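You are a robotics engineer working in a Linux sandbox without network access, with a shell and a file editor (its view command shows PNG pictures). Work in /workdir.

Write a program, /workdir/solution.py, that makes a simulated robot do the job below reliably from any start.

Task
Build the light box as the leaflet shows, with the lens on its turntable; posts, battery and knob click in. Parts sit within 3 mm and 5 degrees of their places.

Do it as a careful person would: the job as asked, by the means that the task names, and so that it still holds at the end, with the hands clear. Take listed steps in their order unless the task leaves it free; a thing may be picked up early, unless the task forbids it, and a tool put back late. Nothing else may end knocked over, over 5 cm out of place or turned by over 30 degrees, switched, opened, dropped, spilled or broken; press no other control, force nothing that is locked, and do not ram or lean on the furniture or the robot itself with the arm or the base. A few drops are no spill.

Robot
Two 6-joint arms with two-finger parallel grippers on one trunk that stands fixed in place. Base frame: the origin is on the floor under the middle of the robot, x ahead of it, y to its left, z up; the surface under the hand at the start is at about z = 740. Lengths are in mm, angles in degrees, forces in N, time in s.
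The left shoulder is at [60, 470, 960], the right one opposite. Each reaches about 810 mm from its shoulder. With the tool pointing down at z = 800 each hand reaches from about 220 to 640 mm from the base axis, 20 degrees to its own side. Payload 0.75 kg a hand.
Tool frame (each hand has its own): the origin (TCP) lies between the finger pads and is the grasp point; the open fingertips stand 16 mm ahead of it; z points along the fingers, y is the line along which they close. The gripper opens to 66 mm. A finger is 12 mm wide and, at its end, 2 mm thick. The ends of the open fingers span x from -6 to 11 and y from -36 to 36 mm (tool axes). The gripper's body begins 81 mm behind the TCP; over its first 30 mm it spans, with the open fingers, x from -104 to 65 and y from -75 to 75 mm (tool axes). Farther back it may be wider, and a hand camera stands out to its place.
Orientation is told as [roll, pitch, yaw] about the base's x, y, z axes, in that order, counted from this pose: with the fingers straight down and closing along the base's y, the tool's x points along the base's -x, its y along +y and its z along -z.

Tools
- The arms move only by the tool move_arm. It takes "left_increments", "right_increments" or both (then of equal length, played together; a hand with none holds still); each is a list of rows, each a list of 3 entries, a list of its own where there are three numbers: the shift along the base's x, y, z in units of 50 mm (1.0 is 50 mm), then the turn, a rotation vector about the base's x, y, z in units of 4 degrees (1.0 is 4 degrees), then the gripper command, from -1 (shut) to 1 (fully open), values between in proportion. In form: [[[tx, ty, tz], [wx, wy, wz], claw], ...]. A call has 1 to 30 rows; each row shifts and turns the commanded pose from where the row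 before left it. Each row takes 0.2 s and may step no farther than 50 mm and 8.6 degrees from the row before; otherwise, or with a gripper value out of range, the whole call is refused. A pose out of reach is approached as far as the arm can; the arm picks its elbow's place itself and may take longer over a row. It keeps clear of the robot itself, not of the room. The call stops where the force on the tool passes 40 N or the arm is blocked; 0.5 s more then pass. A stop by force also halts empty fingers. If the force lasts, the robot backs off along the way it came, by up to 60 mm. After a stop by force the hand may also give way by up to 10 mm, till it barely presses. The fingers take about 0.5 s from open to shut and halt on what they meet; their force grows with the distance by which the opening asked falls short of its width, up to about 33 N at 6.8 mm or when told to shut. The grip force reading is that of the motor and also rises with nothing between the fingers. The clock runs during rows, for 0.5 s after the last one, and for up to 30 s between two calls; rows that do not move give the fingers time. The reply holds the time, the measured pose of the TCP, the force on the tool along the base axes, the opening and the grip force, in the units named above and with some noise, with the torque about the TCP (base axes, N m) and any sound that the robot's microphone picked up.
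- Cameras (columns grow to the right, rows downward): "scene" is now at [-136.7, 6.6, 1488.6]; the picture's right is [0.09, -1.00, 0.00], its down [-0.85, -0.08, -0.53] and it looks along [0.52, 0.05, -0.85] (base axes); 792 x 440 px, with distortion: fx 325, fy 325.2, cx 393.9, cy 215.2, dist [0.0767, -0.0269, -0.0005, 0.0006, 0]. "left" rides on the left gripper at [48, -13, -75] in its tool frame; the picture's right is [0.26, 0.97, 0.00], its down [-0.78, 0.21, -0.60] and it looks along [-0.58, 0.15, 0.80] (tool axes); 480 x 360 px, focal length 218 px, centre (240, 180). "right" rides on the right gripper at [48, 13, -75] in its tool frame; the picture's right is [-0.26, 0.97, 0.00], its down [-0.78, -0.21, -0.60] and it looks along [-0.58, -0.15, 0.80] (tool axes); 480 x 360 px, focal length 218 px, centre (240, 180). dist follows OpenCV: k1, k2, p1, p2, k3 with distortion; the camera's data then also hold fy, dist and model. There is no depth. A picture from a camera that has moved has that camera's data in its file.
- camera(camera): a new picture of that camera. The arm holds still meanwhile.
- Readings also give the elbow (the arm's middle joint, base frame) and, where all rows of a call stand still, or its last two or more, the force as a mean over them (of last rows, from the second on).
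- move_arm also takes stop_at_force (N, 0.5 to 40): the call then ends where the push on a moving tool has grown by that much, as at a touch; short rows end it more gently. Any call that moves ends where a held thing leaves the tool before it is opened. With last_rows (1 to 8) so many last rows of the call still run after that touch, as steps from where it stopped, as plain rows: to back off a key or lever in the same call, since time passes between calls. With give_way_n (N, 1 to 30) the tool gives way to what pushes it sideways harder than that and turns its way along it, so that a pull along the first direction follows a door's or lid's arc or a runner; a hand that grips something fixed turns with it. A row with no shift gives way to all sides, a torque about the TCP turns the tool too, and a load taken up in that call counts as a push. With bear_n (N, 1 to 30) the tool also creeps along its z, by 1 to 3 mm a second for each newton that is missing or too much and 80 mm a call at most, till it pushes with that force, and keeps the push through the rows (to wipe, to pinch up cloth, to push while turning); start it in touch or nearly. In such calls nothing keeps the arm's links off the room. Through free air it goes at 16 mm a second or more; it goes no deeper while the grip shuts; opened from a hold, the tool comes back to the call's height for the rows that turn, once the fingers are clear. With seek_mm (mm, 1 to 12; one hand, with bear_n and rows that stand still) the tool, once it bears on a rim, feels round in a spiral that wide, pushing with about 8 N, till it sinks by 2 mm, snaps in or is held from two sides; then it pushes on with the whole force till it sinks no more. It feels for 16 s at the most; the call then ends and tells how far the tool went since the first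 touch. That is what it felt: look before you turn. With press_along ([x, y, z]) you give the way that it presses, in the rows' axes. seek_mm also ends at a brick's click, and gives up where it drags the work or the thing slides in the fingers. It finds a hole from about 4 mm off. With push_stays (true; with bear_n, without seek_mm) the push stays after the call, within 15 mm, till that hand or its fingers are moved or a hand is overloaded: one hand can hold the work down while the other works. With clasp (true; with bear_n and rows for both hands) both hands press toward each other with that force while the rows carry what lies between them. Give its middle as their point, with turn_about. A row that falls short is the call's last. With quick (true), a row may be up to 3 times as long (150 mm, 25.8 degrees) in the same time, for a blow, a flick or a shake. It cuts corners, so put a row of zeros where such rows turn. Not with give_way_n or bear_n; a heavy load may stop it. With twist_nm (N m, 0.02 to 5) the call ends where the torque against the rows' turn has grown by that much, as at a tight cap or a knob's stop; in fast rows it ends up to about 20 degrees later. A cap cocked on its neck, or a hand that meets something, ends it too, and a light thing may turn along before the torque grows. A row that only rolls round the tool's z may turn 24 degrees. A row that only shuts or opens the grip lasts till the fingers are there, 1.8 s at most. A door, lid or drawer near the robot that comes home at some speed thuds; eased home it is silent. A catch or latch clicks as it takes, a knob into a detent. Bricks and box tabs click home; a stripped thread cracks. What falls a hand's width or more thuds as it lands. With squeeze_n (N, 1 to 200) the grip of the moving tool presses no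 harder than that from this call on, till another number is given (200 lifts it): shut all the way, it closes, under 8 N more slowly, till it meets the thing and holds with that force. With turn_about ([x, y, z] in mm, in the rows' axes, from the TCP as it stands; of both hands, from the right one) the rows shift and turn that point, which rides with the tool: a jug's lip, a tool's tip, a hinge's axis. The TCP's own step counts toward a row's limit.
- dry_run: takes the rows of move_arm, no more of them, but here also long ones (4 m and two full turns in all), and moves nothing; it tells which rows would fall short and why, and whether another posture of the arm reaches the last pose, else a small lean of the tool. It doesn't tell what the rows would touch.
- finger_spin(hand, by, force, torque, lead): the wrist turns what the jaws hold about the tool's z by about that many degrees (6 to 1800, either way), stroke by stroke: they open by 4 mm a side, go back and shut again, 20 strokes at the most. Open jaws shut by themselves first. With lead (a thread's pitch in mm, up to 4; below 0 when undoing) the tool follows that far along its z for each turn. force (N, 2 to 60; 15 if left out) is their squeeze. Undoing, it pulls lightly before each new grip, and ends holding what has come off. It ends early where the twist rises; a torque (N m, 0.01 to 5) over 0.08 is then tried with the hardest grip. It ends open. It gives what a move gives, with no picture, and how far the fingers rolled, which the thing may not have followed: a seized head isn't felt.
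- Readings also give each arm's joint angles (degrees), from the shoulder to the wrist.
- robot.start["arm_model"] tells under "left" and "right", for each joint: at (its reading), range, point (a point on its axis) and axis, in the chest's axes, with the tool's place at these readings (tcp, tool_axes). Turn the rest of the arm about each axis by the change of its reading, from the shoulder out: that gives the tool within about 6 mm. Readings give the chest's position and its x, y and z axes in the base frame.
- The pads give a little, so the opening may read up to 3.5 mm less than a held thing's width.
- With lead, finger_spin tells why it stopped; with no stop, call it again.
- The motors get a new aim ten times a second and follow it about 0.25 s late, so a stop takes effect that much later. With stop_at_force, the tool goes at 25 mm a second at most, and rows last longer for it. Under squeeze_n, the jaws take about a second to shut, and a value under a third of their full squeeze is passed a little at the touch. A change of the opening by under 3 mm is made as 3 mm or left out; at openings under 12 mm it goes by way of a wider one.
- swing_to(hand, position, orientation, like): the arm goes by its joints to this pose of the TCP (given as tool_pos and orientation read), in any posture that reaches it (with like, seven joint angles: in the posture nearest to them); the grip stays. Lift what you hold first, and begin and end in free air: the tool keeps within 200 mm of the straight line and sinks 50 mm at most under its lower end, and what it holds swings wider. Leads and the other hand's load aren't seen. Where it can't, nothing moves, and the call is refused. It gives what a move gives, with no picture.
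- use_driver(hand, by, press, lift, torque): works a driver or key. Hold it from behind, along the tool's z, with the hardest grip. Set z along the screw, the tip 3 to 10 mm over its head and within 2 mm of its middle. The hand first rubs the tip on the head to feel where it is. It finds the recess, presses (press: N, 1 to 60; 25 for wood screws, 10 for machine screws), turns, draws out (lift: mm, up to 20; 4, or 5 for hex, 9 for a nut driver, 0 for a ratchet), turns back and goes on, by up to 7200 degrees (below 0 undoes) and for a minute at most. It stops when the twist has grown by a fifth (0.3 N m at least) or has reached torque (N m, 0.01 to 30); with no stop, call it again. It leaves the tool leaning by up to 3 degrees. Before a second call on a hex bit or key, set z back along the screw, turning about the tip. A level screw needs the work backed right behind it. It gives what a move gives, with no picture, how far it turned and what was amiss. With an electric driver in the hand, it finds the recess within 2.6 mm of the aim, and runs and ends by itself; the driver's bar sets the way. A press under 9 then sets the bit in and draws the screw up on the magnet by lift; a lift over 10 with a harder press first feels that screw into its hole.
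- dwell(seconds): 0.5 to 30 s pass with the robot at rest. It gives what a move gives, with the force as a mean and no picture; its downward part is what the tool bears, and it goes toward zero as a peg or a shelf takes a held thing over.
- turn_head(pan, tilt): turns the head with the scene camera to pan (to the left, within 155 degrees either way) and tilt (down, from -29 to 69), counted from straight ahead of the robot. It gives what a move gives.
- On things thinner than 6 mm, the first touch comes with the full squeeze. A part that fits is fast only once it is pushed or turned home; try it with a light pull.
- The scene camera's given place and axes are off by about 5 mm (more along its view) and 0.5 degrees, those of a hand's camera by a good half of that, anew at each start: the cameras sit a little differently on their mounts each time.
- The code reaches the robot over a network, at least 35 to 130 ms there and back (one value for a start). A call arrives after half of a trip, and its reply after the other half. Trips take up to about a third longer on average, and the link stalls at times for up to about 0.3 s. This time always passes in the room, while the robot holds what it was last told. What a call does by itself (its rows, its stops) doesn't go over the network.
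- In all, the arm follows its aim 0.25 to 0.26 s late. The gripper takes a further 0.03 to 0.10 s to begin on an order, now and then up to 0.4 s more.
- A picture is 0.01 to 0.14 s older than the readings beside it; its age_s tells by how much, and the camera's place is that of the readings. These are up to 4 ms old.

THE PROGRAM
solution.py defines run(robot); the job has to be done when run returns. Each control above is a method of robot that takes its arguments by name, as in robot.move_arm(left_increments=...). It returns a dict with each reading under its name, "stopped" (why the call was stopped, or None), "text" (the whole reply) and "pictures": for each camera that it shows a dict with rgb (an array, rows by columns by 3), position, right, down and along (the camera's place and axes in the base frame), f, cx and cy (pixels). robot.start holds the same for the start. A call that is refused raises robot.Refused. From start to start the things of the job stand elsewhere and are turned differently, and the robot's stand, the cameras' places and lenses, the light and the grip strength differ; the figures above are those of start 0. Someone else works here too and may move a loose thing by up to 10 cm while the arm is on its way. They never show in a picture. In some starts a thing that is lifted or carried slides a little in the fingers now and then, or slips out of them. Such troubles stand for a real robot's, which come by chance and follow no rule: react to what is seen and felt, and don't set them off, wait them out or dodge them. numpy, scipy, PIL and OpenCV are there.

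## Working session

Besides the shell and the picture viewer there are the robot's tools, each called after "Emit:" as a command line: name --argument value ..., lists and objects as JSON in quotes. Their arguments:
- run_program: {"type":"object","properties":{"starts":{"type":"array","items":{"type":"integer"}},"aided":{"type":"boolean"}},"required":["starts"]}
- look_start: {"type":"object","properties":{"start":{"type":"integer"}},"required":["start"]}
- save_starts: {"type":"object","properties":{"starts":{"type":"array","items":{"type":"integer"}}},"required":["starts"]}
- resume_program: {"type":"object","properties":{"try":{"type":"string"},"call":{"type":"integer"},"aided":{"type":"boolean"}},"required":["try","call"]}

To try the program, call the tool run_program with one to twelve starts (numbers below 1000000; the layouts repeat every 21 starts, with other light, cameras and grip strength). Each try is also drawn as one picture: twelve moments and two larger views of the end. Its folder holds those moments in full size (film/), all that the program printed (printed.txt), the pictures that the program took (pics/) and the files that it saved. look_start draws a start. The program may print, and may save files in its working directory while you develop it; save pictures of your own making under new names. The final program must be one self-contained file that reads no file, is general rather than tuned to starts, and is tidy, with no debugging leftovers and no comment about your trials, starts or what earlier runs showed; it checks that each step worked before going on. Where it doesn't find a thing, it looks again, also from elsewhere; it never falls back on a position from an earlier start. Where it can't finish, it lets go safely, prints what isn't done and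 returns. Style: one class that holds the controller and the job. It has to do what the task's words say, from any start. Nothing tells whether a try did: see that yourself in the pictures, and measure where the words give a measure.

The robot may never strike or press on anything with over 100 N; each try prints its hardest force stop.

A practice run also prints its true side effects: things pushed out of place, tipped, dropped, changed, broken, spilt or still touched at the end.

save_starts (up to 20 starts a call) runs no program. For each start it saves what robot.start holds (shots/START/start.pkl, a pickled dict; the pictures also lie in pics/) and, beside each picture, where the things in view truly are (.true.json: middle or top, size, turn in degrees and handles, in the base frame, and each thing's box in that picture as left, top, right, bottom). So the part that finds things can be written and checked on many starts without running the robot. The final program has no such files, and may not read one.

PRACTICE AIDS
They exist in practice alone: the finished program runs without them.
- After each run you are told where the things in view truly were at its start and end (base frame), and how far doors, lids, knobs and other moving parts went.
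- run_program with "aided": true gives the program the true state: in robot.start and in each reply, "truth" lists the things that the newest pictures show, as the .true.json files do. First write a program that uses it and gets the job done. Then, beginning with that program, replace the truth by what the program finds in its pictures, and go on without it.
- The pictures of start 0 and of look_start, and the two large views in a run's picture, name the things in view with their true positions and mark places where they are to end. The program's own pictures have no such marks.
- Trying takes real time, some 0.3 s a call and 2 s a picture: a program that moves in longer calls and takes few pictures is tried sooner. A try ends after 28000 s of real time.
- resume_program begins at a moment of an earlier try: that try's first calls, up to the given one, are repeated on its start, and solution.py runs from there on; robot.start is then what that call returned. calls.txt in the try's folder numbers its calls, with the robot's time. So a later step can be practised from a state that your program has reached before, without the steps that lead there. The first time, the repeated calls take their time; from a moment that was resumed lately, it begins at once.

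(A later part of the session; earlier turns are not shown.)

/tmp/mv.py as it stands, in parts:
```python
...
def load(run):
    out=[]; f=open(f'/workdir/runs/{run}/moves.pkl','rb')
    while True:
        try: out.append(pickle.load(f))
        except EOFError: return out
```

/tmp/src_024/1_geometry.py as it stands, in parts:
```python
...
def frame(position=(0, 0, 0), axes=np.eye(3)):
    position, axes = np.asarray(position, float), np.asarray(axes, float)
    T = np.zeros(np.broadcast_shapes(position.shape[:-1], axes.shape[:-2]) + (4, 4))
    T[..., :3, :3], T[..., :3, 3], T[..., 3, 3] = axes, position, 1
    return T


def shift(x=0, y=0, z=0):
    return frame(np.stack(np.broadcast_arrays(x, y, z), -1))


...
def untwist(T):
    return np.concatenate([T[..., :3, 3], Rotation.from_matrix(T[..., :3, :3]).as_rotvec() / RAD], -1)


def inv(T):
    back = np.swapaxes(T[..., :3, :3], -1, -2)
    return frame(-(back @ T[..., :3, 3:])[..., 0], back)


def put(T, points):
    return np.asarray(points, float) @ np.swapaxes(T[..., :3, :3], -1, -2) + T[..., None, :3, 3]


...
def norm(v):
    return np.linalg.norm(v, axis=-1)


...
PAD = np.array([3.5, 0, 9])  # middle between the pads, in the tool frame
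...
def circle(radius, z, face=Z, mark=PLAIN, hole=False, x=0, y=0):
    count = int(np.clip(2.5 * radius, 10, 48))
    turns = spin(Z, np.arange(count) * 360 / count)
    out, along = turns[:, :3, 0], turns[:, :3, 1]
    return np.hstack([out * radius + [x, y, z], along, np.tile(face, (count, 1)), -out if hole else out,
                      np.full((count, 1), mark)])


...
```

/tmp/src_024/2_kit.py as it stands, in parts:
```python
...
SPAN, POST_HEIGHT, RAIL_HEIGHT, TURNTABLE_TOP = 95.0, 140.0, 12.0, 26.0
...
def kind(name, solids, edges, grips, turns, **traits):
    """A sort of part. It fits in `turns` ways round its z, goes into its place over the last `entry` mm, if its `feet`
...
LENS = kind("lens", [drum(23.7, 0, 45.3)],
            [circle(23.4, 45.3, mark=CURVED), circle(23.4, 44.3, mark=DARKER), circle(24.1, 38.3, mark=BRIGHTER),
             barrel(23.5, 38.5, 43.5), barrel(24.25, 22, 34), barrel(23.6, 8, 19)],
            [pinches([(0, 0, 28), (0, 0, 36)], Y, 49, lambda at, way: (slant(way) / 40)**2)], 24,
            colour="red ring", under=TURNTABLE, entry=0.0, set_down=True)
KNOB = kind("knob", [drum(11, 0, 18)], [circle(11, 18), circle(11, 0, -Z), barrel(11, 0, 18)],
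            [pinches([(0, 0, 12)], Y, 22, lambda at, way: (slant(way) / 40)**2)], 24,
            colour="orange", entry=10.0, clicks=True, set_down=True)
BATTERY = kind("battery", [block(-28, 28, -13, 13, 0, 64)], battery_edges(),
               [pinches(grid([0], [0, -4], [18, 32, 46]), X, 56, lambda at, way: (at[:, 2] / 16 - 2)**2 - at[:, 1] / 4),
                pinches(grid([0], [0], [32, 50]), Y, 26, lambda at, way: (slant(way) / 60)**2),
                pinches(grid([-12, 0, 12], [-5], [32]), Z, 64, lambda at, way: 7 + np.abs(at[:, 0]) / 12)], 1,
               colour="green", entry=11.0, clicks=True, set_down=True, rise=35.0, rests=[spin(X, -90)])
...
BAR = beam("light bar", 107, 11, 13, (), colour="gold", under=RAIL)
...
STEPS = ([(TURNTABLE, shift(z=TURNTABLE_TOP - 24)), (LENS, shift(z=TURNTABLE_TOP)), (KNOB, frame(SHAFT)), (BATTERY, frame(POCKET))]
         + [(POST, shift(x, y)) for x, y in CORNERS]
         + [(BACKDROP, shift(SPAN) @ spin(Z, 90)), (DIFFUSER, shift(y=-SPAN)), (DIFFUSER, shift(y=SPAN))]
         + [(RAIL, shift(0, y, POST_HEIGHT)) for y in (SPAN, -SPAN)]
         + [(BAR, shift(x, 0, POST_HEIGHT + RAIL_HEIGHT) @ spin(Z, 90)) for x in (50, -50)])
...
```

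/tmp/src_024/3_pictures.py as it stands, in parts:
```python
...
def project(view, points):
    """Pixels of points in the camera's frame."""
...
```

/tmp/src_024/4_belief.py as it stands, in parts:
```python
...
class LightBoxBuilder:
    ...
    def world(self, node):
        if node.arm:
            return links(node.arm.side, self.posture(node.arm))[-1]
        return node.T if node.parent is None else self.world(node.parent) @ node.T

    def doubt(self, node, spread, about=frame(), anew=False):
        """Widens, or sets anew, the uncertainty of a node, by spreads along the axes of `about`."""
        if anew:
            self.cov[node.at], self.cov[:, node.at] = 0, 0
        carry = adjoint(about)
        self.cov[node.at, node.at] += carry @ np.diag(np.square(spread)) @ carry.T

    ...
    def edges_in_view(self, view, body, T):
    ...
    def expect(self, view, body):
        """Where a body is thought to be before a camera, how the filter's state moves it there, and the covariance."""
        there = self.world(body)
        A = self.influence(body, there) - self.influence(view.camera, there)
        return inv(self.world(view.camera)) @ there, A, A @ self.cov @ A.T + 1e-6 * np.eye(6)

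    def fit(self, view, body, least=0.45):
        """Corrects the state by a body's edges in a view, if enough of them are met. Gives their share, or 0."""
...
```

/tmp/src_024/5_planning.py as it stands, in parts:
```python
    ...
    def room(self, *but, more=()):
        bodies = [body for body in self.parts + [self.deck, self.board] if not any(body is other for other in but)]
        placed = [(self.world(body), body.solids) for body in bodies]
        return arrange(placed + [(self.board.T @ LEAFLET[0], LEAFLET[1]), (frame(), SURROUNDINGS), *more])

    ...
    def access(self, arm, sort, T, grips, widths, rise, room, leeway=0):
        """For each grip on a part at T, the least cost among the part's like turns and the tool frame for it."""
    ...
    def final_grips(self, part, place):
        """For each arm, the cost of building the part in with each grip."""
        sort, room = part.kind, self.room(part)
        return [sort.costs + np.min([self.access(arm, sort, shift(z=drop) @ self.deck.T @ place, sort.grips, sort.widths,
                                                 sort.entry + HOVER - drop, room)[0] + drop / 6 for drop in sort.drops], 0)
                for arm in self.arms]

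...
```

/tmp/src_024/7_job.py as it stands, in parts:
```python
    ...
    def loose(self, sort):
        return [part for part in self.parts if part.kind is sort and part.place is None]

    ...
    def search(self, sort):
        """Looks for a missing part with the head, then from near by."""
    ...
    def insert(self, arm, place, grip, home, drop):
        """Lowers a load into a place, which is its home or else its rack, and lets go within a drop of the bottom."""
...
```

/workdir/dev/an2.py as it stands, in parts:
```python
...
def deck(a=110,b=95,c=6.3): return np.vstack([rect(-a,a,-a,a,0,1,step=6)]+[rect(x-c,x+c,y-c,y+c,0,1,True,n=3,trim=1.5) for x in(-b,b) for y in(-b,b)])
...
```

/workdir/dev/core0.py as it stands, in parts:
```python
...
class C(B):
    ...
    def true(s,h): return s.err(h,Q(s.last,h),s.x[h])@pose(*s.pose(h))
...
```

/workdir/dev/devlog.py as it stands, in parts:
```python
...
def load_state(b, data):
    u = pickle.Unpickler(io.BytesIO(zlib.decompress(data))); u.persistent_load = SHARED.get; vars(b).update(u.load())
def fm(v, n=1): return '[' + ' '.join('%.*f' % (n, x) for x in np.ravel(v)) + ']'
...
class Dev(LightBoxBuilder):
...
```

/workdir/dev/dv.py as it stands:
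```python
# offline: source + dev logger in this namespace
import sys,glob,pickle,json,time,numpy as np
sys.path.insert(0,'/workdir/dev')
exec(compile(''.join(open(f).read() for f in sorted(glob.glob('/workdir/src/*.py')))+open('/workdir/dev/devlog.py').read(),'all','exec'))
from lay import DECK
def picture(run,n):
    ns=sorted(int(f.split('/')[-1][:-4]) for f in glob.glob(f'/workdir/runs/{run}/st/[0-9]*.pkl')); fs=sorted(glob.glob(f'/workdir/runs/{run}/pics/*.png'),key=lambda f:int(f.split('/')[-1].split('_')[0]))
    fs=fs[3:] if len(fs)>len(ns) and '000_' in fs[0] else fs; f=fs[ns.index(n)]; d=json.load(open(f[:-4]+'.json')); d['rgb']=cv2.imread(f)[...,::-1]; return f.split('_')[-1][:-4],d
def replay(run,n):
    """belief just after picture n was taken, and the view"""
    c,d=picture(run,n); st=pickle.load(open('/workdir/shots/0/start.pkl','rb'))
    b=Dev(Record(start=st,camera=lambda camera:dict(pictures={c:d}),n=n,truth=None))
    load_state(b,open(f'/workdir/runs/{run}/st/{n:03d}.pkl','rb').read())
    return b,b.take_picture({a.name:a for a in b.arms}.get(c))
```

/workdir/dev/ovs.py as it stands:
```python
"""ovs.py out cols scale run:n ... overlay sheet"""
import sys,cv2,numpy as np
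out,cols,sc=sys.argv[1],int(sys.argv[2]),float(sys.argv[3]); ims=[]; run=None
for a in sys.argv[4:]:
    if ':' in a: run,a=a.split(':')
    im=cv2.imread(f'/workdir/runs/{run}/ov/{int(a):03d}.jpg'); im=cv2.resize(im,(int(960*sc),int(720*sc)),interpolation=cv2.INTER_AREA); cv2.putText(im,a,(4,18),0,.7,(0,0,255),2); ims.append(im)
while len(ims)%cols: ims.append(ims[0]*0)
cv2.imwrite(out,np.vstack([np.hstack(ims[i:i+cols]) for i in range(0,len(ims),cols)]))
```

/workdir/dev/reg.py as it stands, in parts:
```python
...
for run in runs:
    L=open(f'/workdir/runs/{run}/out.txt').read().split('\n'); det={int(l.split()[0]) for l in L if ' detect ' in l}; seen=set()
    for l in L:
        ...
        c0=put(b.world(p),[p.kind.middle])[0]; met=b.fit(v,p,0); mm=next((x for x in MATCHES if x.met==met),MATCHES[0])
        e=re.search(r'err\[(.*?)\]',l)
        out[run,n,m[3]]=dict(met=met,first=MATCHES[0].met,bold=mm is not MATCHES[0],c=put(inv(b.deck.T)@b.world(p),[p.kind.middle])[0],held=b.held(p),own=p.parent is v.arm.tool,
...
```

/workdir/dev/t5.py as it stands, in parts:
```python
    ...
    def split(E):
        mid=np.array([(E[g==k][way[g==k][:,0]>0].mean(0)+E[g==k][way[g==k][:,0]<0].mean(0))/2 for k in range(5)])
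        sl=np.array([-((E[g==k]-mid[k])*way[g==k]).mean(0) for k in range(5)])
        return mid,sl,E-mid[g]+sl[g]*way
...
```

```bash
cd /workdir; grep -n -A14 "^BAR\|^RAIL\|def beam_grips\|def grips_" src/2_kit.py | cut -c1-170 | head -70; cd dev; cat >> dv.py <<'E'
def state(run,name):
    st=pickle.load(open('/workdir/shots/0/start.pkl','rb'))
    b=Dev(Record(start=st,n=0,truth=None)); load_state(b,open(glob.glob(f'/workdir/runs/{run}/st/{name}*.pkl')[-1],'rb').read()); return b
E
OMP_NUM_THREADS=1 python3 - <<'E'
from dv import *
b=state('024_start111','step14')
p=b.loose(BAR)[0]; print(fm(untwist(b.world(p))),p.sure)
fin=b.final_grips(p,STEPS[14][1]); print([np.isfinite(f).sum() for f in fin],[f.min() for f in fin],len(BAR.grips))
for a,f in zip(b.arms,fin):
    c,t=b.access(a,BAR,b.world(p),BAR.grips,BAR.widths,BAR.rise,b.room(p)); print(a.name,np.isfinite(c).sum(),c.min(),(c+f).min())
    for k in np.argsort(f)[:4]: print('  final',fm(put(BAR.grips[k],[PAD]),0),fm(BAR.grips[k][:3,2],2),f[k])
    for k in np.argsort(c)[:4]: print('  pick',fm(put(BAR.grips[k],[PAD]),0),fm(BAR.grips[k][:3,2],2),c[k])
E
```

```text
131:RAIL = beam("rail", 106, 9, RAIL_HEIGHT, (-50, 50), colour="dark", under=POST)
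132:BAR = beam("light bar", 107, 11, 13, (), colour="gold", under=RAIL)
133-
134-# The leaflet's steps: a sort of part and its place on the deck.
135-STEPS = ([(TURNTABLE, shift(z=TURNTABLE_TOP - 24)), (LENS, shift(z=TURNTABLE_TOP)), (KNOB, frame(SHAFT)), (BATTERY, frame(POCKET))]
136-         + [(POST, shift(x, y)) for x, y in CORNERS]
137-         + [(BACKDROP, shift(SPAN) @ spin(Z, 90)), (DIFFUSER, shift(y=-SPAN)), (DIFFUSER, shift(y=SPAN))]
138-         + [(RAIL, shift(0, y, POST_HEIGHT)) for y in (SPAN, -SPAN)]
139-         + [(BAR, shift(x, 0, POST_HEIGHT + RAIL_HEIGHT) @ spin(Z, 90)) for x in (50, -50)])
140-# Where the racks on the work board hold their parts.
141-RACKED = ([(POST, shift(-105, y, -2)) for y in (165, 225, 285, 345)] + [(BACKDROP, shift(60, 200, -17))]
142-          + [(DIFFUSER, shift(60, y, -17)) for y in (260, 320)])
143-
144-
145-def top_of(solids, points):
146-    """Height of some blocks, or else of the table, under points."""
[603.4 -432.2 744.7 -1.5 0.9 176.7] True
[np.int64(51), np.int64(136)] [np.float64(1.2689783247555484), np.float64(0.462546608866476)] 291
left 0 inf inf
  final [0 0 10] [0.71 0.00 -0.71] 1.2689783247555484
  final [-12 0 10] [0.61 0.00 -0.79] 1.3884347188555441
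  final [-12 0 10] [0.71 0.00 -0.71] 1.4707587651896823
  final [12 0 10] [0.71 0.00 -0.71] 1.5809196233272653
  pick [-48 0 10] [0.00 0.00 -1.00] inf
  pick [-48 0 10] [-0.13 0.00 -0.99] inf
  pick [-48 0 10] [-0.26 0.00 -0.97] inf
  pick [-48 0 10] [-0.38 0.00 -0.92] inf
right 0 inf inf
  final [0 0 10] [0.00 0.00 -1.00] 0.462546608866476
  final [0 0 10] [-0.13 0.00 -0.99] 0.4640234208783237
  final [0 0 10] [0.13 0.00 -0.99] 0.505435579300891
  final [0 0 10] [0.26 0.00 -0.97] 0.5946049974396828
  pick [-48 0 10] [0.00 0.00 -1.00] inf
  pick [-48 0 10] [-0.13 0.00 -0.99] inf
  pick [-48 0 10] [-0.26 0.00 -0.97] inf
  pick [-48 0 10] [-0.38 0.00 -0.92] inf
```

```bash
cd /workdir; grep -hE 'lens|turntable|=====' runs/024_start107/out.txt | grep -vE 'detect' | sed -E 's/ +/ /g; s/sd\[[^]]*\]//' | cut -c1-130 | awk '$1>66' | grep -vE '===== [5-79]|===== 1[0-3]' | head -40
```

```text
 68 131 fit right lens n151 met0.79 chi9 [-2.0 -2.6 0.7 -0.0 0.0 0.0]  err[-3.7 1.0 -0.1] t0
 74 138 fit right lens n106 met0.59 chi1 [-0.4 -0.0 0.7 -0.5 0.4 -0.0]  err[-4.5 0.0 0.1] t0
 76 142 fit right lens n107 met0.59 chi0 [0.5 0.1 -0.3 0.2 -0.5 0.0]  err[-0.8 -1.2 0.3] t0
 78 148 fit left turntable n84 met0.61 chi2 [0.1 -0.1 0.2 0.2 0.0 -0.1]  err[0.3 -0.9 -2.0] t0
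 78 148 fit left lens n102 met0.12 REJECT chi1 [0.2 0.3 -0.1 0.0 -0.1 -0.1]  err[-0.3 -1.4 0.9] t0
 80 155 fit left turntable n78 met0.65 chi0 [-0.0 -0.0 0.0 0.0 -0.0 -0.1]  err[0.4 -0.9 -2.0] t0
 80 155 fit left lens n94 met0.68 BOLD(0.54) chi3 [1.0 -1.3 -4.5 -1.7 -0.3 -4.8]  err[0.5 -1.9 -4.1] t0
 82 163 fit left turntable n78 met0.72 chi0 [-0.0 -0.0 0.0 -0.0 -0.1 -0.1]  err[0.4 -0.9 -2.0] t0
 82 163 fit left lens n96 met0.75 chi0 [-1.2 -0.6 0.7 -0.1 0.1 0.8]  err[-0.8 -2.4 -3.6] t1
 84 165 fit left lens n97 met0.71 chi1 [-0.3 -0.1 0.0 -0.0 0.1 -0.4]  err[0.2 -3.0 -2.9] t2
 92 172 fit left lens n98 met0.67 chi0 [-1.1 -0.6 -0.2 -0.2 0.4 0.1]  err[-0.3 -4.0 -3.0] t2
 96 176 fit left lens n143 met0.73 chi6 [0.4 0.4 -2.9 -1.1 0.3 -0.1]  err[-0.3 -4.1 -3.9] t0
 97 176 fit right lens n150 met0.38 REJECT chi7 [1.2 2.1 1.1 0.1 0.0 -0.1]  err[-0.3 -4.1 -3.9] t0
 97 176 MEASURED lens [1.0 -3.6 1.1] sure True clicked False
 97 176 ===== 2 knob deck [465.8 -68.4 769.5 0.1 -0.1 1.2]
 215 428 ===== 2 knob deck [465.8 -68.5 770.0 0.1 -0.0 0.9]
 275 551 ===== 3 battery deck [465.9 -68.6 770.1 0.1 -0.0 1.1]
 367 743 ===== 4 post deck [464.7 -68.1 769.8 0.0 -0.0 1.2]
 479 959 ===== 8 backdrop deck [465.7 -67.7 769.6 0.0 -0.0 1.2]
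 840 1496 ===== 14 light bar deck [466.0 -68.4 769.7 0.0 -0.1 1.3]
 870 1540 fit right turntable n24 met0.79 chi0 [-0.0 -0.2 0.0 0.0 0.0 0.0]  err[-0.9 0.1 -2.0] t0
 870 1540 fit right lens n63 met0.80 chi4 [1.9 2.0 1.2 0.0 0.1 -0.0]  err[-0.3 -1.0 -3.0] t0
 872 1543 fit left turntable n14 met0.80 chi0 [0.2 -0.4 -0.2 0.0 0.0 -0.0]  err[-0.7 -0.4 -2.3] t0
 872 1543 fit left lens n87 met0.69 chi0 [-0.1 0.1 0.0 0.1 -0.1 -0.0]  err[-0.1 -1.2 -2.8] t0
```

```bash
cd /workdir; python3 dev/ovs.py /tmp/o.png 3 0.55 024_start107:80 82 92 96 97 872; grep -n -B1 -A9 "^LENS" src/2_kit.py | cut -c1-190; for s in 108 111 112 114 115 118 119 121 122 124 125; do echo "$s $(grep -h 'MEASURED lens' runs/024_start$s/out.txt | sed -E 's/ +/ /g' | cut -d' ' -f2,6-8 | tr '\n' ';') $(grep -hE 'fit .* lens' runs/024_start$s/out.txt | awk '$1<170' | tail -n 3 | sed -E 's/.*(met[0-9.]+).*(err\[.*\]).*/\1 \2/' | tr '\n' ' ')"; done
```

```text
107-                 colour="dark", entry=11.0, set_down=True)
108:LENS = kind("lens", [drum(23.7, 0, 45.3)],
109-            [circle(23.4, 45.3, mark=CURVED), circle(23.4, 44.3, mark=DARKER), circle(24.1, 38.3, mark=BRIGHTER),
110-             barrel(23.5, 38.5, 43.5), barrel(24.25, 22, 34), barrel(23.6, 8, 19)],
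111-            [pinches([(0, 0, 28), (0, 0, 36)], Y, 49, lambda at, way: (slant(way) / 40)**2)], 24,
112-            colour="red ring", under=TURNTABLE, entry=0.0, set_down=True)
113-KNOB = kind("knob", [drum(11, 0, 18)], [circle(11, 18), circle(11, 0, -Z), barrel(11, 0, 18)],
114-            [pinches([(0, 0, 12)], Y, 22, lambda at, way: (slant(way) / 40)**2)], 24,
115-            colour="orange", entry=10.0, clicks=True, set_down=True)
116-BATTERY = kind("battery", [block(-28, 28, -13, 13, 0, 64)], battery_edges(),
117-               [pinches(grid([0], [0, -4], [18, 32, 46]), X, 56, lambda at, way: (at[:, 2] / 16 - 2)**2 - at[:, 1] / 4),
108 115 [2.0 0.3 0.7];151 [1.7 -1.3 1.0]; met0.64 err[0.8 -1.7 -1.2] met0.65 err[-1.0 -1.3 -1.6] met0.54 err[-0.3 -1.3 -1.6] 
111 97 [0.8 -1.1 1.1]; met0.69 err[0.5 -0.8 -2.6] met0.80 err[1.3 0.1 -2.7] met0.61 err[1.3 -0.0 -1.5] 
112 138 [1.0 -1.0 0.9]; met0.68 err[0.4 -0.0 -3.1] met0.75 err[-0.4 0.3 -2.2] met0.61 err[-0.4 -0.5 -1.4] 
114 97 [0.3 -0.8 0.5]; met0.77 err[-0.4 -0.7 -2.0] met0.71 err[0.7 0.3 -2.0] met0.61 err[0.3 -0.8 -1.2] 
115 100 [1.3 -1.1 2.1]; met0.62 err[0.9 0.1 -1.8] met0.76 err[-0.7 0.1 -1.4] met0.73 err[0.0 0.0 -1.5] 
118 95 [2.0 -1.1 0.9];130 [2.2 -1.4 0.9];165 [0.4 -0.4 2.1]; met0.64 err[-0.2 0.2 -1.9] met0.61 err[-0.7 0.5 -0.0] met0.64 err[-0.4 0.1 -0.7] 
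119 106 [3.1 -2.0 0.8];155 [0.5 -2.0 0.9]; met0.82 err[-0.2 0.3 -2.9] met0.82 err[0.3 -0.0 -2.3] met0.39 err[0.3 -0.0 -2.3] 
121 99 [3.7 -0.2 0.4];128 [0.7 -1.5 1.6]; met0.78 err[-0.1 -0.6 -1.0] met0.60 err[-0.4 0.3 -0.8] met0.59 err[0.4 -0.8 -1.8] 
122 80 [0.6 -1.3 1.5]; met0.70 err[0.3 -0.4 -1.4] met0.70 err[-0.0 -0.1 -1.7] met0.55 err[0.2 -0.1 -1.6] 
124 102 [0.6 -2.5 0.9]; met0.82 err[0.8 -0.2 -2.5] met0.79 err[0.3 -0.2 -2.8] met0.30 err[0.3 -0.2 -2.8] 
125 93 [2.0 -1.5 1.1];117 [1.0 -1.1 1.1]; met0.68 err[-0.4 0.4 -1.2] met0.63 err[-0.9 0.3 -1.5] met0.32 err[-0.9 0.3 -1.5] 
```

View /tmp/o.png

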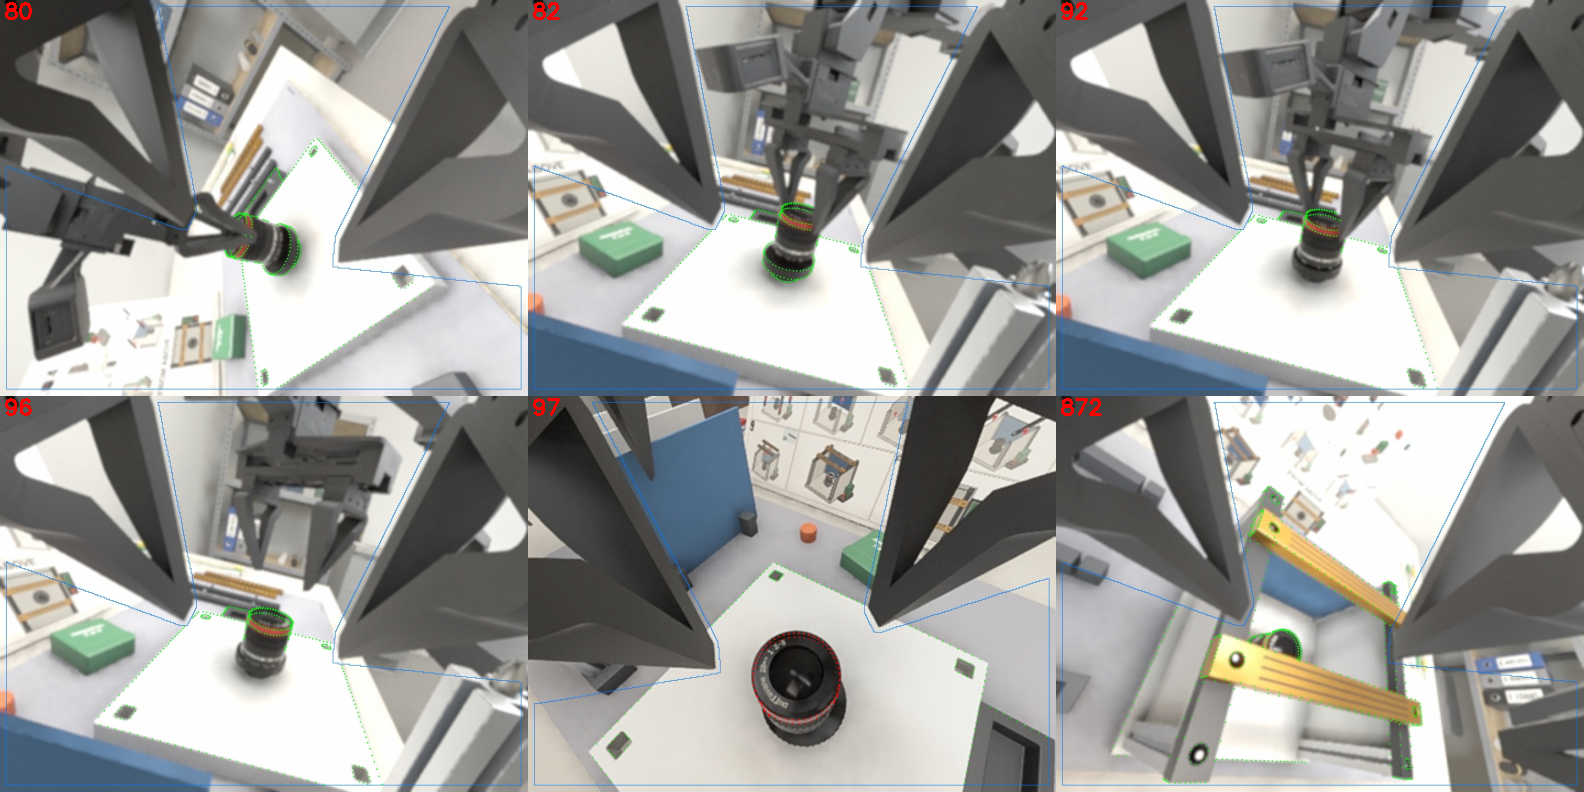

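```bash
cd /workdir; grep -n -A62 "    def match" src/4_belief.py | cut -c1-175 | sed -E 's/^[0-9]+-//' ; cd dev; cat > /tmp/lens.py <<'E'
import sys; sys.path.insert(0,'/workdir/dev')
from dv import *
import re
log=lambda *a:None
import dv; dv.log=log
for s in [107,108,111,112,114,115,118,119,121,122,124,125]:
    run=f'024_start{s}'; L=open(f'/workdir/runs/{run}/out.txt').read().split('\n')
    for i,l in enumerate(L):
        if 'MEASURED lens' in l:
            out=[]
            fits=[x for x in L[i-6:i] if re.search(r'fit \w+ lens',x)]
            ok=[x for x in fits if 'REJECT' not in x and 'err' in x]
            n=int(l.split()[0])
            nxt=min(int(f.split('/')[-1][:-4]) for f in glob.glob(f'/workdir/runs/{run}/st/[0-9]*.pkl') if int(f.split('/')[-1][:-4])>n)
            b,_=replay(run,nxt); lens=[p for p in b.parts if p.kind is LENS][0]
            err=np.array(re.search(r'err\[(.*?)\]',fits[-1]).group(1).split(),float)
            truth=put(lens.T,[LENS.middle])[0]-err
            for x in fits:
                b,v=replay(run,int(x.split()[0])); lens=[p for p in b.parts if p.kind is LENS][0]
                b.fit(v,b.deck)
                c=put(lens.T,[LENS.middle])[0]; lens.T=shift(c[0],c[1],TURNTABLE_TOP); b.doubt(lens,[3,3,0.2,0.2,0.2,0.1],anew=True)
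                m=b.fit(v,lens); c=put(lens.T,[LENS.middle])[0]
                out.append('%s met%.2f e%s'%(v.camera.name[0],m,fm((c-truth)[:2])))
            print(s,n,'truth',fm(truth[:2]),'old e',fm(err[:2]),*out)
E
OMP_NUM_THREADS=1 python3 /tmp/lens.py
```

```text
209:    def match(self, view, body, T, cov):
        """The step, within cov, that lays a body at T on its edges in a view, and how many of them it meets."""
        edges = self.edges_in_view(view, body, T)
        view.layers = np.dstack([view.image, likeness(view, body.tint) if body.tint in HUES else 0 * view.free])
        if len(edges) >= 12:
            step = search_edges(view, T, edges, body.tint, cov, self.random)
            edges = self.edges_in_view(view, body, T @ twist(step))
        if len(edges) >= 12:
            step, after, met = fit_edges(view, T, edges, body.tint, cov, step)
            if step @ np.linalg.solve(cov, step) < 45:
                return Record(step=step, cov=after, met=met, count=met * len(edges))
        return Record(met=0.0, count=0)

    def mishap(self, body):
        """The covariance of a shift that a body may have suffered unnoticed."""
        if self.held(body):
            short = min(2, 40 / body.solids[0, 3:6].max())
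            carry = adjoint(inv(body.T) @ frame(PAD)) * [7.5, 0.8, 7.5, 2 * short, max(7.5, 13 * short), 2 * short]
        else:
            carry = adjoint(frame(axes=body.T[:3, :3].T)) * (KNOCK + body.lean * LEAN)
        return carry @ carry.T

    def expect(self, view, body):
        """Where a body is thought to be before a camera, how the filter's state moves it there, and the covariance."""
        there = self.world(body)
        A = self.influence(body, there) - self.influence(view.camera, there)
        return inv(self.world(view.camera)) @ there, A, A @ self.cov @ A.T + 1e-6 * np.eye(6)

    def fit(self, view, body, least=0.45):
        """Corrects the state by a body's edges in a view, if enough of them are met. Gives their share, or 0."""
        T, A, cov = self.expect(view, body)
        match, bold, mishap = self.match(view, body, T, cov), None, self.mishap(body)
        if match.met < (0.66 if self.held(body) else 0.88) and not body.fast:
            bold = self.match(view, body, T, cov + mishap)
            if bold.met > max(match.met + 0.1, 0.85 if body is self.deck else 0.6) and bold.count > max(match.count + 4, 25):
                self.cov[body.at, body.at] += mishap
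                match, cov = bold, cov + mishap
        if match.met < least:
            return 0.0
        gain = np.linalg.solve(cov, A @ self.cov).T
        for _ in range(3):
            self.correct(gain @ untwist(inv(self.world(body)) @ self.world(view.camera) @ T @ twist(match.step)))
        self.cov -= gain @ (cov - match.cov) @ gain.T
        self.cov = (self.cov + self.cov.T) / 2
        if match is bold and self.held(body):
            self.cov[body.at, body.at] += mishap / 9
        return match.met

    def turn_battery(self, view, part):
        """Tells the battery's sides apart by its outline, its ends by the label and the seam, and its faces by the label."""
        def marks_seen(T):
            way = np.sign(inv(T)[1, 3])
            points = grid(np.arange(4, 60, 0.5), [13 * way], np.arange(-20, 21, 2))[:, ::-1]
            face = np.log(sample(view.image.min(2), project(view, put(T, points))) + 30).reshape(-1, 21)
            rows, white = np.median(face, 1), face > np.median(face) + 0.35
            seam = max(abs(rows[k - 3] + rows[k + 3] - 2 * rows[k]) - abs(rows[k - 3] - rows[k + 3]) for k in range(19, 28))
            return 3 * (white[58:98].mean() - white[14:54].mean()) + min(seam, 0.2), white[58:98].mean() > 0.04, way

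        middle, first, cov, choices = frame(part.kind.middle), part.T, self.cov.copy(), []
        for turn in middle @ spin(Y, [0, 90, 180, 270]) @ inv(middle):
            self.turn_over(part, turn)
            T, _, prior = self.expect(view, part)
            if (match := self.match(view, part, T, prior)).met:
107 97 truth [-0.6 4.6] old e [-0.3 -4.1] l met0.62 e[0.7 3.6] r met0.64 e[-0.5 -1.6]
108 115 truth [-1.3 0.6] old e [-0.3 -1.7] l met0.81 e[1.3 0.9] r met0.72 e[-0.2 -1.4]
108 151 truth [-1.3 0.6] old e [-0.3 -1.3] l met0.65 e[-5.5 -1.0] r met0.66 e[-0.8 -1.4]
111 97 truth [-0.6 0.5] old e [1.3 -0.0] l met0.69 e[-2.7 3.5] r met0.77 e[0.6 -0.2]
112 138 truth [0.4 -0.5] old e [-0.4 -0.5] l met0.67 e[-3.2 2.8] r met0.71 e[-1.2 -0.7]
114 97 truth [-0.2 0.5] old e [0.3 -0.8] l met0.72 e[1.3 3.8] r met0.65 e[0.2 -0.8]
115 100 truth [-1.2 -0.4] old e [0.0 0.0] l met0.62 e[-5.9 0.3] r met0.73 e[-0.9 -0.6]
118 95 truth [2.2 0.5] old e [-0.2 -0.1] l met0.59 e[-6.2 1.0] r met0.62 e[-0.8 -0.2]
118 130 truth [2.2 0.4] old e [-0.1 0.2] l met0.58 e[-7.4 0.2] r met0.68 e[-0.6 0.2]
118 165 truth [0.1 -0.3] old e [-0.4 0.1] l met0.64 e[-1.0 0.9] r met0.64 e[-4.4 1.3]
119 106 truth [0.9 2.5] old e [0.4 0.4] l met0.80 e[1.7 4.5] r met0.65 e[-0.8 -0.7]
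119 155 truth [-0.2 -0.5] old e [0.3 -0.0] l met0.83 e[1.6 4.1] r met0.64 e[-0.6 -0.8]
121 99 truth [3.6 1.3] old e [0.1 -0.9] l met0.74 e[-1.7 2.7] r met0.70 e[-0.0 -0.8]
121 128 truth [-0.4 1.5] old e [0.4 -0.8] l met0.60 e[-1.0 0.7] r met0.55 e[-5.0 -6.2]
122 80 truth [0.0 -0.5] old e [0.2 -0.1] l met0.53 e[-5.5 0.4] r met0.70 e[-0.7 -0.1]
124 102 truth [-0.5 -0.4] old e [0.3 -0.2] l met0.81 e[1.9 4.7] r met0.67 e[-0.5 -0.9]
125 93 truth [1.4 -0.5] old e [0.6 0.4] l met0.54 e[-4.7 4.3] r met0.62 e[-0.0 0.0]
125 117 truth [1.4 0.5] old e [-0.9 0.3] l met0.61 e[-5.7 0.4] r met0.56 e[-0.3 0.1]
```

```bash
cd /workdir; grep -n "TURNTABLE_TOP =" src/2_kit.py; sed -n '/^def circle/,/^def block/p' src/2_kit.py | head -40 | cut -c1-170; cat > /tmp/lens2.py <<'E'
import sys; sys.path.insert(0,'/workdir/dev')
from dv import *
import dv; dv.log=lambda *a:None
ims=[]
for s,n,xy in [(118,129,(2.2,.4)),(124,101,(-.5,-.4)),(115,99,(-1.2,-.4)),(124,102,(-.5,-.4))]:
    b,v=replay(f'024_start{s}',n); lens=[p for p in b.parts if p.kind is LENS][0]
    b.fit(v,b.deck); lens.T=shift(*xy,TURNTABLE_TOP); T,A,c=b.expect(v,lens)
    e=b.edges_in_view(v,lens,T); pix=project(v,put(T,e[:,:3])); c=project(v,put(T,[[0,0,20]]))[0].round().astype(int)
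    h=45 if n!=102 else 70; k=450/(2*h)
    M=np.array([[k,0,-(c[0]-h)*k],[0,k,-(c[1]-h)*k]],float)
    im=cv2.warpAffine((255*(np.clip(v.image,0,255)/255)**0.55).astype(np.uint8)[...,::-1].copy(),M,(450,450),flags=cv2.INTER_CUBIC)
    for p in pix@M[:,:2].T+M[:,2]: cv2.circle(im,tuple(np.round(p).astype(int).tolist()),1,(0,255,0),-1)
    ims.append(im[::-1,::-1]); print(fm(inv(T)[:3,3]))
cv2.imwrite('/tmp/o.png',np.hstack(ims))
E
OMP_NUM_THREADS=1 python3 /tmp/lens2.py
```

```text
14:SPAN, POST_HEIGHT, RAIL_HEIGHT, TURNTABLE_TOP = 95.0, 140.0, 12.0, 26.0
[-194.2 22.9 74.3]
[79.8 230.3 151.1]
[-190.9 2.5 84.9]
[-56.1 -36.5 158.2]
```

View /tmp/o.png

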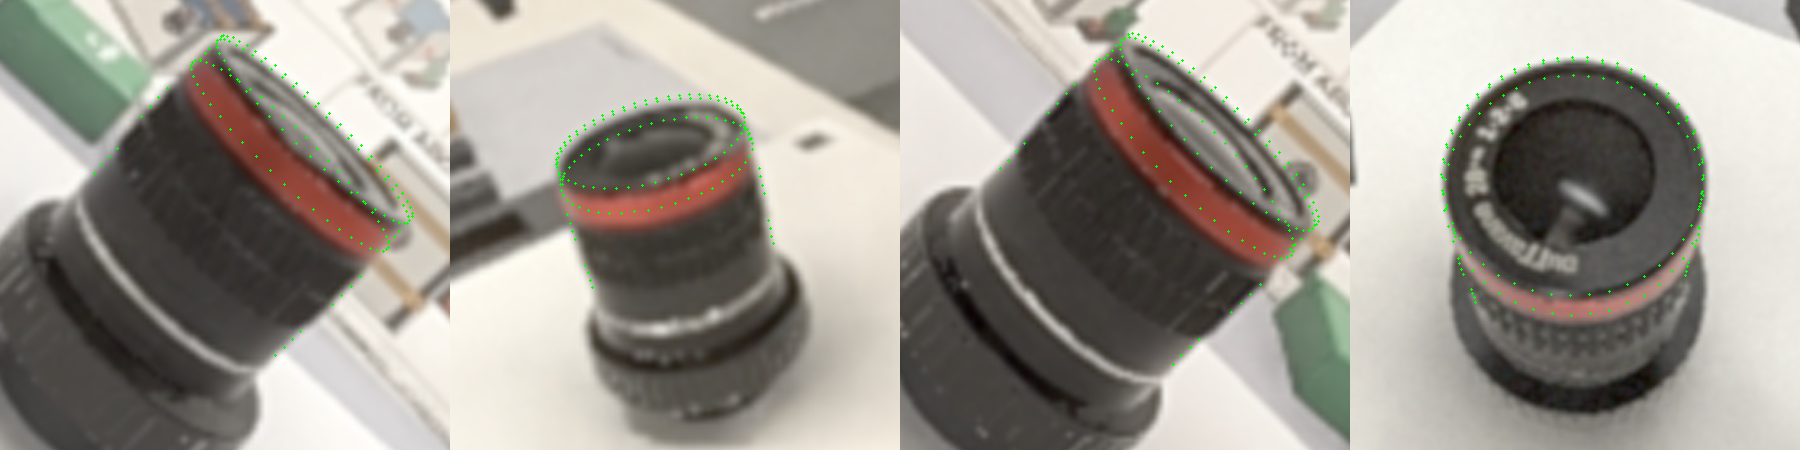

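```bash
cd /workdir; sed -n 12,32p src/2_kit.py | cut -c1-190; grep -n "BOARD_TOP\|TABLE_TOP" src/*.py | cut -c1-60 | tr '\n' ' '; cat > /tmp/z.py <<'E'
import sys; sys.path.insert(0,'/workdir/dev')
from dv import *
import dv,re; dv.log=lambda *a:None
res={}
for s in [107,108,111,112,114,115,118,119,121,122,124,125]:
    run=f'024_start{s}'; L=open(f'/workdir/runs/{run}/out.txt').read().split('\n'); cnt={}
    for i,l in enumerate(L):
        m=re.search(r'^ *(\d+).*fit (left|right) (knob|battery|post|backdrop|light bar) n(\d+) met(\S+) chi.*err\[(.*?)\] t0',l)
        d=re.search(r'deck n(\d+) met(\S+) chi',L[i-1])
        if not m or not d or int(d.group(1))<60 or float(d.group(2))<.85 or float(m.group(5))<.7: continue
        if cnt.get(m.group(3),0)>1: continue
        b,v=replay(run,int(m.group(1))); ps=[p for p in b.parts if p.name==m.group(3) and (p.parent is b.board or p.place is not None and p.kind in(KNOB,BATTERY))]
        if not ps or any(a.load and a.load.name==m.group(3) for a in b.arms): continue
        p=min(ps,key=lambda p:norm((b.world(p)-b.world(v.arm.tool))[:3,3])); b.fit(v,b.deck)
        if not b.fit(v,p): continue
        cnt[m.group(3)]=cnt.get(m.group(3),0)+1
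        err=np.array(m.group(6).split(),float); z0=put(inv(b.deck.T)@b.world(p),[p.kind.middle])[0,2]
        W=inv(b.deck.T)@b.world(p); W=shift(-err[0],-err[1],-err[2]-1)@W
        b,v=replay(run,int(m.group(1))); q=min([x for x in b.parts if x.name==p.name],key=lambda x:norm((x.T-p.T)[:3,3])); b.fit(v,b.deck)
        q.parent=b.deck; q.T=W; q.fast=True; b.doubt(q,[.2,.2,2.5,.1,.1,1],frame(axes=W[:3,:3].T),anew=True)
        if b.fit(v,q)>.65: res.setdefault(p.name,[]).append(put(q.T,[q.kind.middle])[0,2]-(z0-err[2]))
for k,v in res.items(): print(k,len(v),'z - (truth with deck top 768):',fm(np.percentile(v,[15,50,85])))
E
OMP_NUM_THREADS=1 python3 /tmp/z.py
```

```text
LEFT_MOVED = 44.0  # how far from its first place the deck may stay
STICK_HEIGHT, STICK_LIFT = 21.0, 34.0  # of a pushing post's foot over the board, and between strokes
SPAN, POST_HEIGHT, RAIL_HEIGHT, TURNTABLE_TOP = 95.0, 140.0, 12.0, 26.0
SHAFT, POCKET = (-11.0, -134.0, 0.0), (37.0, -134.0, -11.0)
CORNERS = [(SPAN, -SPAN), (SPAN, SPAN), (-SPAN, -SPAN), (-SPAN, SPAN)]
BOARD_SOLIDS = np.array([block(-160, 200, -400, 400, -60, BOARD_TOP), block(-121, -89, 144, 366, -40, -2),
                         block(-3, 13, 181, 339, -40, 5), block(107, 123, 181, 339, -40, 5)])
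DECK_SOLIDS = np.array([block(-110, 110, -110, 110, -40, 0), block(-29, 74, -155, -100, -40, 0),
                        drum(3.5, -5, 13), drum(3, -5, 10, *SHAFT[:2])])
DECK_EDGES = np.vstack(
    [rim(-110, 110, -110, 110, 0, mark=BRIGHTER, step=6)]
    + [rim(x - 6.3, x + 6.3, y - 6.3, y + 6.3, 0, mark=BRIGHTER, hole=True) for x, y in CORNERS]
    + [line((-29, -155, 0), (74, -155, 0), Z, -Y), line((-29, -155, 0), (-29, -112, 0), Z, -X),
       line((74, -155, 0), (74, -112, 0), Z, X)])
LEAFLET = shift(222, 0, TABLE_TOP) @ spin(Y, 27), np.array([block(0, 60, -200, 300, 0, 330)])
SURROUNDINGS = np.array([block(-500, 1500, -1200, 1200, 500, 740), block(-500, 195, -700, 700, 500, 810)]
                        + [drum(r, 700, top, 60, y) for r, top in ((130, 830), (60, 980)) for y in (-470, 470)])


def pinches(points, closing, width, cost):
    """Grips at points of a part, closing along one of its axes and coming from all round that axis."""
src/2_kit.py:5:DECK_HEIGHT, TABLE_TOP, BOARD_TOP = 768.0, -2 src/2_kit.py:14:SPAN, POST_HEIGHT, RAIL_HEIGHT, TURNTABLE_TO src/2_kit.py:17:BOARD_SOLIDS = np.array([block(-160, 200, -4 src/2_kit.py:26:LEAFLET = shift(222, 0, TABLE_TOP) @ spin(Y, src/2_kit.py:135:STEPS = ([(TURNTABLE, shift(z=TURNTABLE_TOP src/2_kit.py:148:    return np.where(over, solids[:, 2] + so src/5_planning.py:227:        foot = shift(x, y, BOARD_TOP)  src/5_planning.py:239:        taken = distance(put(self.boar src/5_planning.py:258:        feet = shift(*choices[:, :2].T knob 6 z - (truth with deck top 768): [-2.2 -1.5 -1.4]
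post 8 z - (truth with deck top 768): [0.9 2.2 2.4]
```

```bash
cd /workdir; python3 - <<'E'
import json,glob
seen=set()
for f in sorted(glob.glob('shots/17/**/*.true.json',recursive=True))+sorted(glob.glob('shots/0/**/*.true.json',recursive=True)):
    d=json.load(open(f)); d=d if isinstance(d,list) else list(d.values())[0]
    for x in d:
        if x['name'] not in seen: seen.add(x['name']); print({k:v for k,v in x.items() if k not in('box','yaw','tilt')})
E
grep -hE "fit .* (post|knob|battery|diffuser) .*t0" runs/024_start1{08,22}/out.txt | awk '$1>560' | sed -E 's/ +/ /g; s/chi.*err/err/' | awk 'NR%7==0' | head -8; sed -n 98,107p src/2_kit.py | cut -c1-200; sed -n 116,130p src/2_kit.py | cut -c1-200
```

```text
 574 972 fit left post n113 met0.88 err[-1.1 -1.0 0.3] t0
    return kind(name, [block(-89, 89, -1.5, 1.5, 0, 137)], [box_edges(89, 1.5, 0, 137, 6, 6)],
                [pinches(points, Y, 3, lambda at, way: (at[:, 0] / 40)**2 + (slant(way) / 70)**2)], 2,
                entry=POST_HEIGHT, rise=150.0, nearest=170, sights=grid([-85, -45, 0, 45, 85], [-3, 3], [0, 30]),
                feet=grid([-87, 87], [0], [0]), play=1.3, shove=0, grooved=True, drops=[0, 18, 36], under=POST, **traits)


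TURNTABLE = kind("turntable", [drum(29, 13.5, 24), drum(17.5, 0, 14)],
                 [circle(29, 24), circle(29, 13.5, -Z), barrel(29, 13.5, 24), circle(17.5, 0.3, -Z), barrel(17.5, 0, 13)],
                 [pinches([(0, 0, 19)], Y, 58, lambda at, way: (slant(way) / 40)**2)], 24,
                 colour="dark", entry=11.0, set_down=True)
BATTERY = kind("battery", [block(-28, 28, -13, 13, 0, 64)], battery_edges(),
               [pinches(grid([0], [0, -4], [18, 32, 46]), X, 56, lambda at, way: (at[:, 2] / 16 - 2)**2 - at[:, 1] / 4),
                pinches(grid([0], [0], [32, 50]), Y, 26, lambda at, way: (slant(way) / 60)**2),
                pinches(grid([-12, 0, 12], [-5], [32]), Z, 64, lambda at, way: 7 + np.abs(at[:, 0]) / 12)], 1,
               colour="green", entry=11.0, clicks=True, set_down=True, rise=35.0, rests=[spin(X, -90)])
POST = kind("post", [block(-10, 10, -10, 10, 0, POST_HEIGHT), block(-6, 6, -6, 6, -16, 1),
                     drum(3.1, POST_HEIGHT - 1, POST_HEIGHT + 11)], post_edges(),
            [pinches(grid([0], [0], [45, 65, 85, 105, 120, 132]), Y, 20,
                     lambda at, way: ((at[:, 2] - 100) / 50)**2 + ((slant(way) - 50) / 35)**2)], 4,
            entry=16.0, clicks=True, rise=40.0, feet=grid([0], [0], [-16]), sights=grid([-11, 11], [-11, 11], [-20, 0, 30]))
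# Held like this, a post hangs from the fingers as a stick with which to push things.
STICK_GRIPS = ((put(POST.grips, [PAD])[:, 0, 2] > 130) & (np.abs(slant(POST.grips[:, :3, 2]) - 52.5) < 3)
               & (POST.grips[:, 2, 0] < 0))
BACKDROP = panel("backdrop", tint="blue")
DIFFUSER = panel("diffuser")Traceback (most recent call last):
  File "<stdin>", line 5, in <module>
TypeError: 'float' object is not iterable
```

```bash
cd /workdir; python3 - <<'E'
import json,glob
seen=set()
for f in sorted(glob.glob('shots/17/**/*.true.json',recursive=True))+sorted(glob.glob('shots/0/**/*.true.json',recursive=True)):
    d=json.load(open(f)); d=d if isinstance(d,list) else [v for v in d.values() if isinstance(v,list)][0]
    for x in d:
        if x['name'] not in seen and 'plug' not in x['name']: seen.add(x['name']); print(x['name'],x.get('centre'),x.get('size'))
E
```

```text
backdrop panel [500.0, 35.0, 819.0] [178.0, 3.0, 137.0]
diffuser panel [500.0, 95.0, 819.0] [178.0, 3.0, 137.0]
turntable [335.0, -380.0, 760.0] [58.0, 58.0, 24.0]
red ringed lens [335.0, -465.0, 771.0] [49.0, 49.0, 46.0]
top rail [500.0, -370.0, 759.0] [18.0, 212.0, 23.0]
light bar [500.0, -475.0, 754.0] [214.0, 22.0, 13.0]
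grooved post [335.0, 0.0, 833.0] [20.0, 20.0, 167.0]
lamp battery [594.0, -276.0, 761.0] [26.0, 56.0, 64.0]
dimmer knob [544.0, -12.0, 757.0] [22.0, 22.0, 18.0]
light box deck [440.0, -188.0, 764.0] [265.0, 220.0, 33.0]
```

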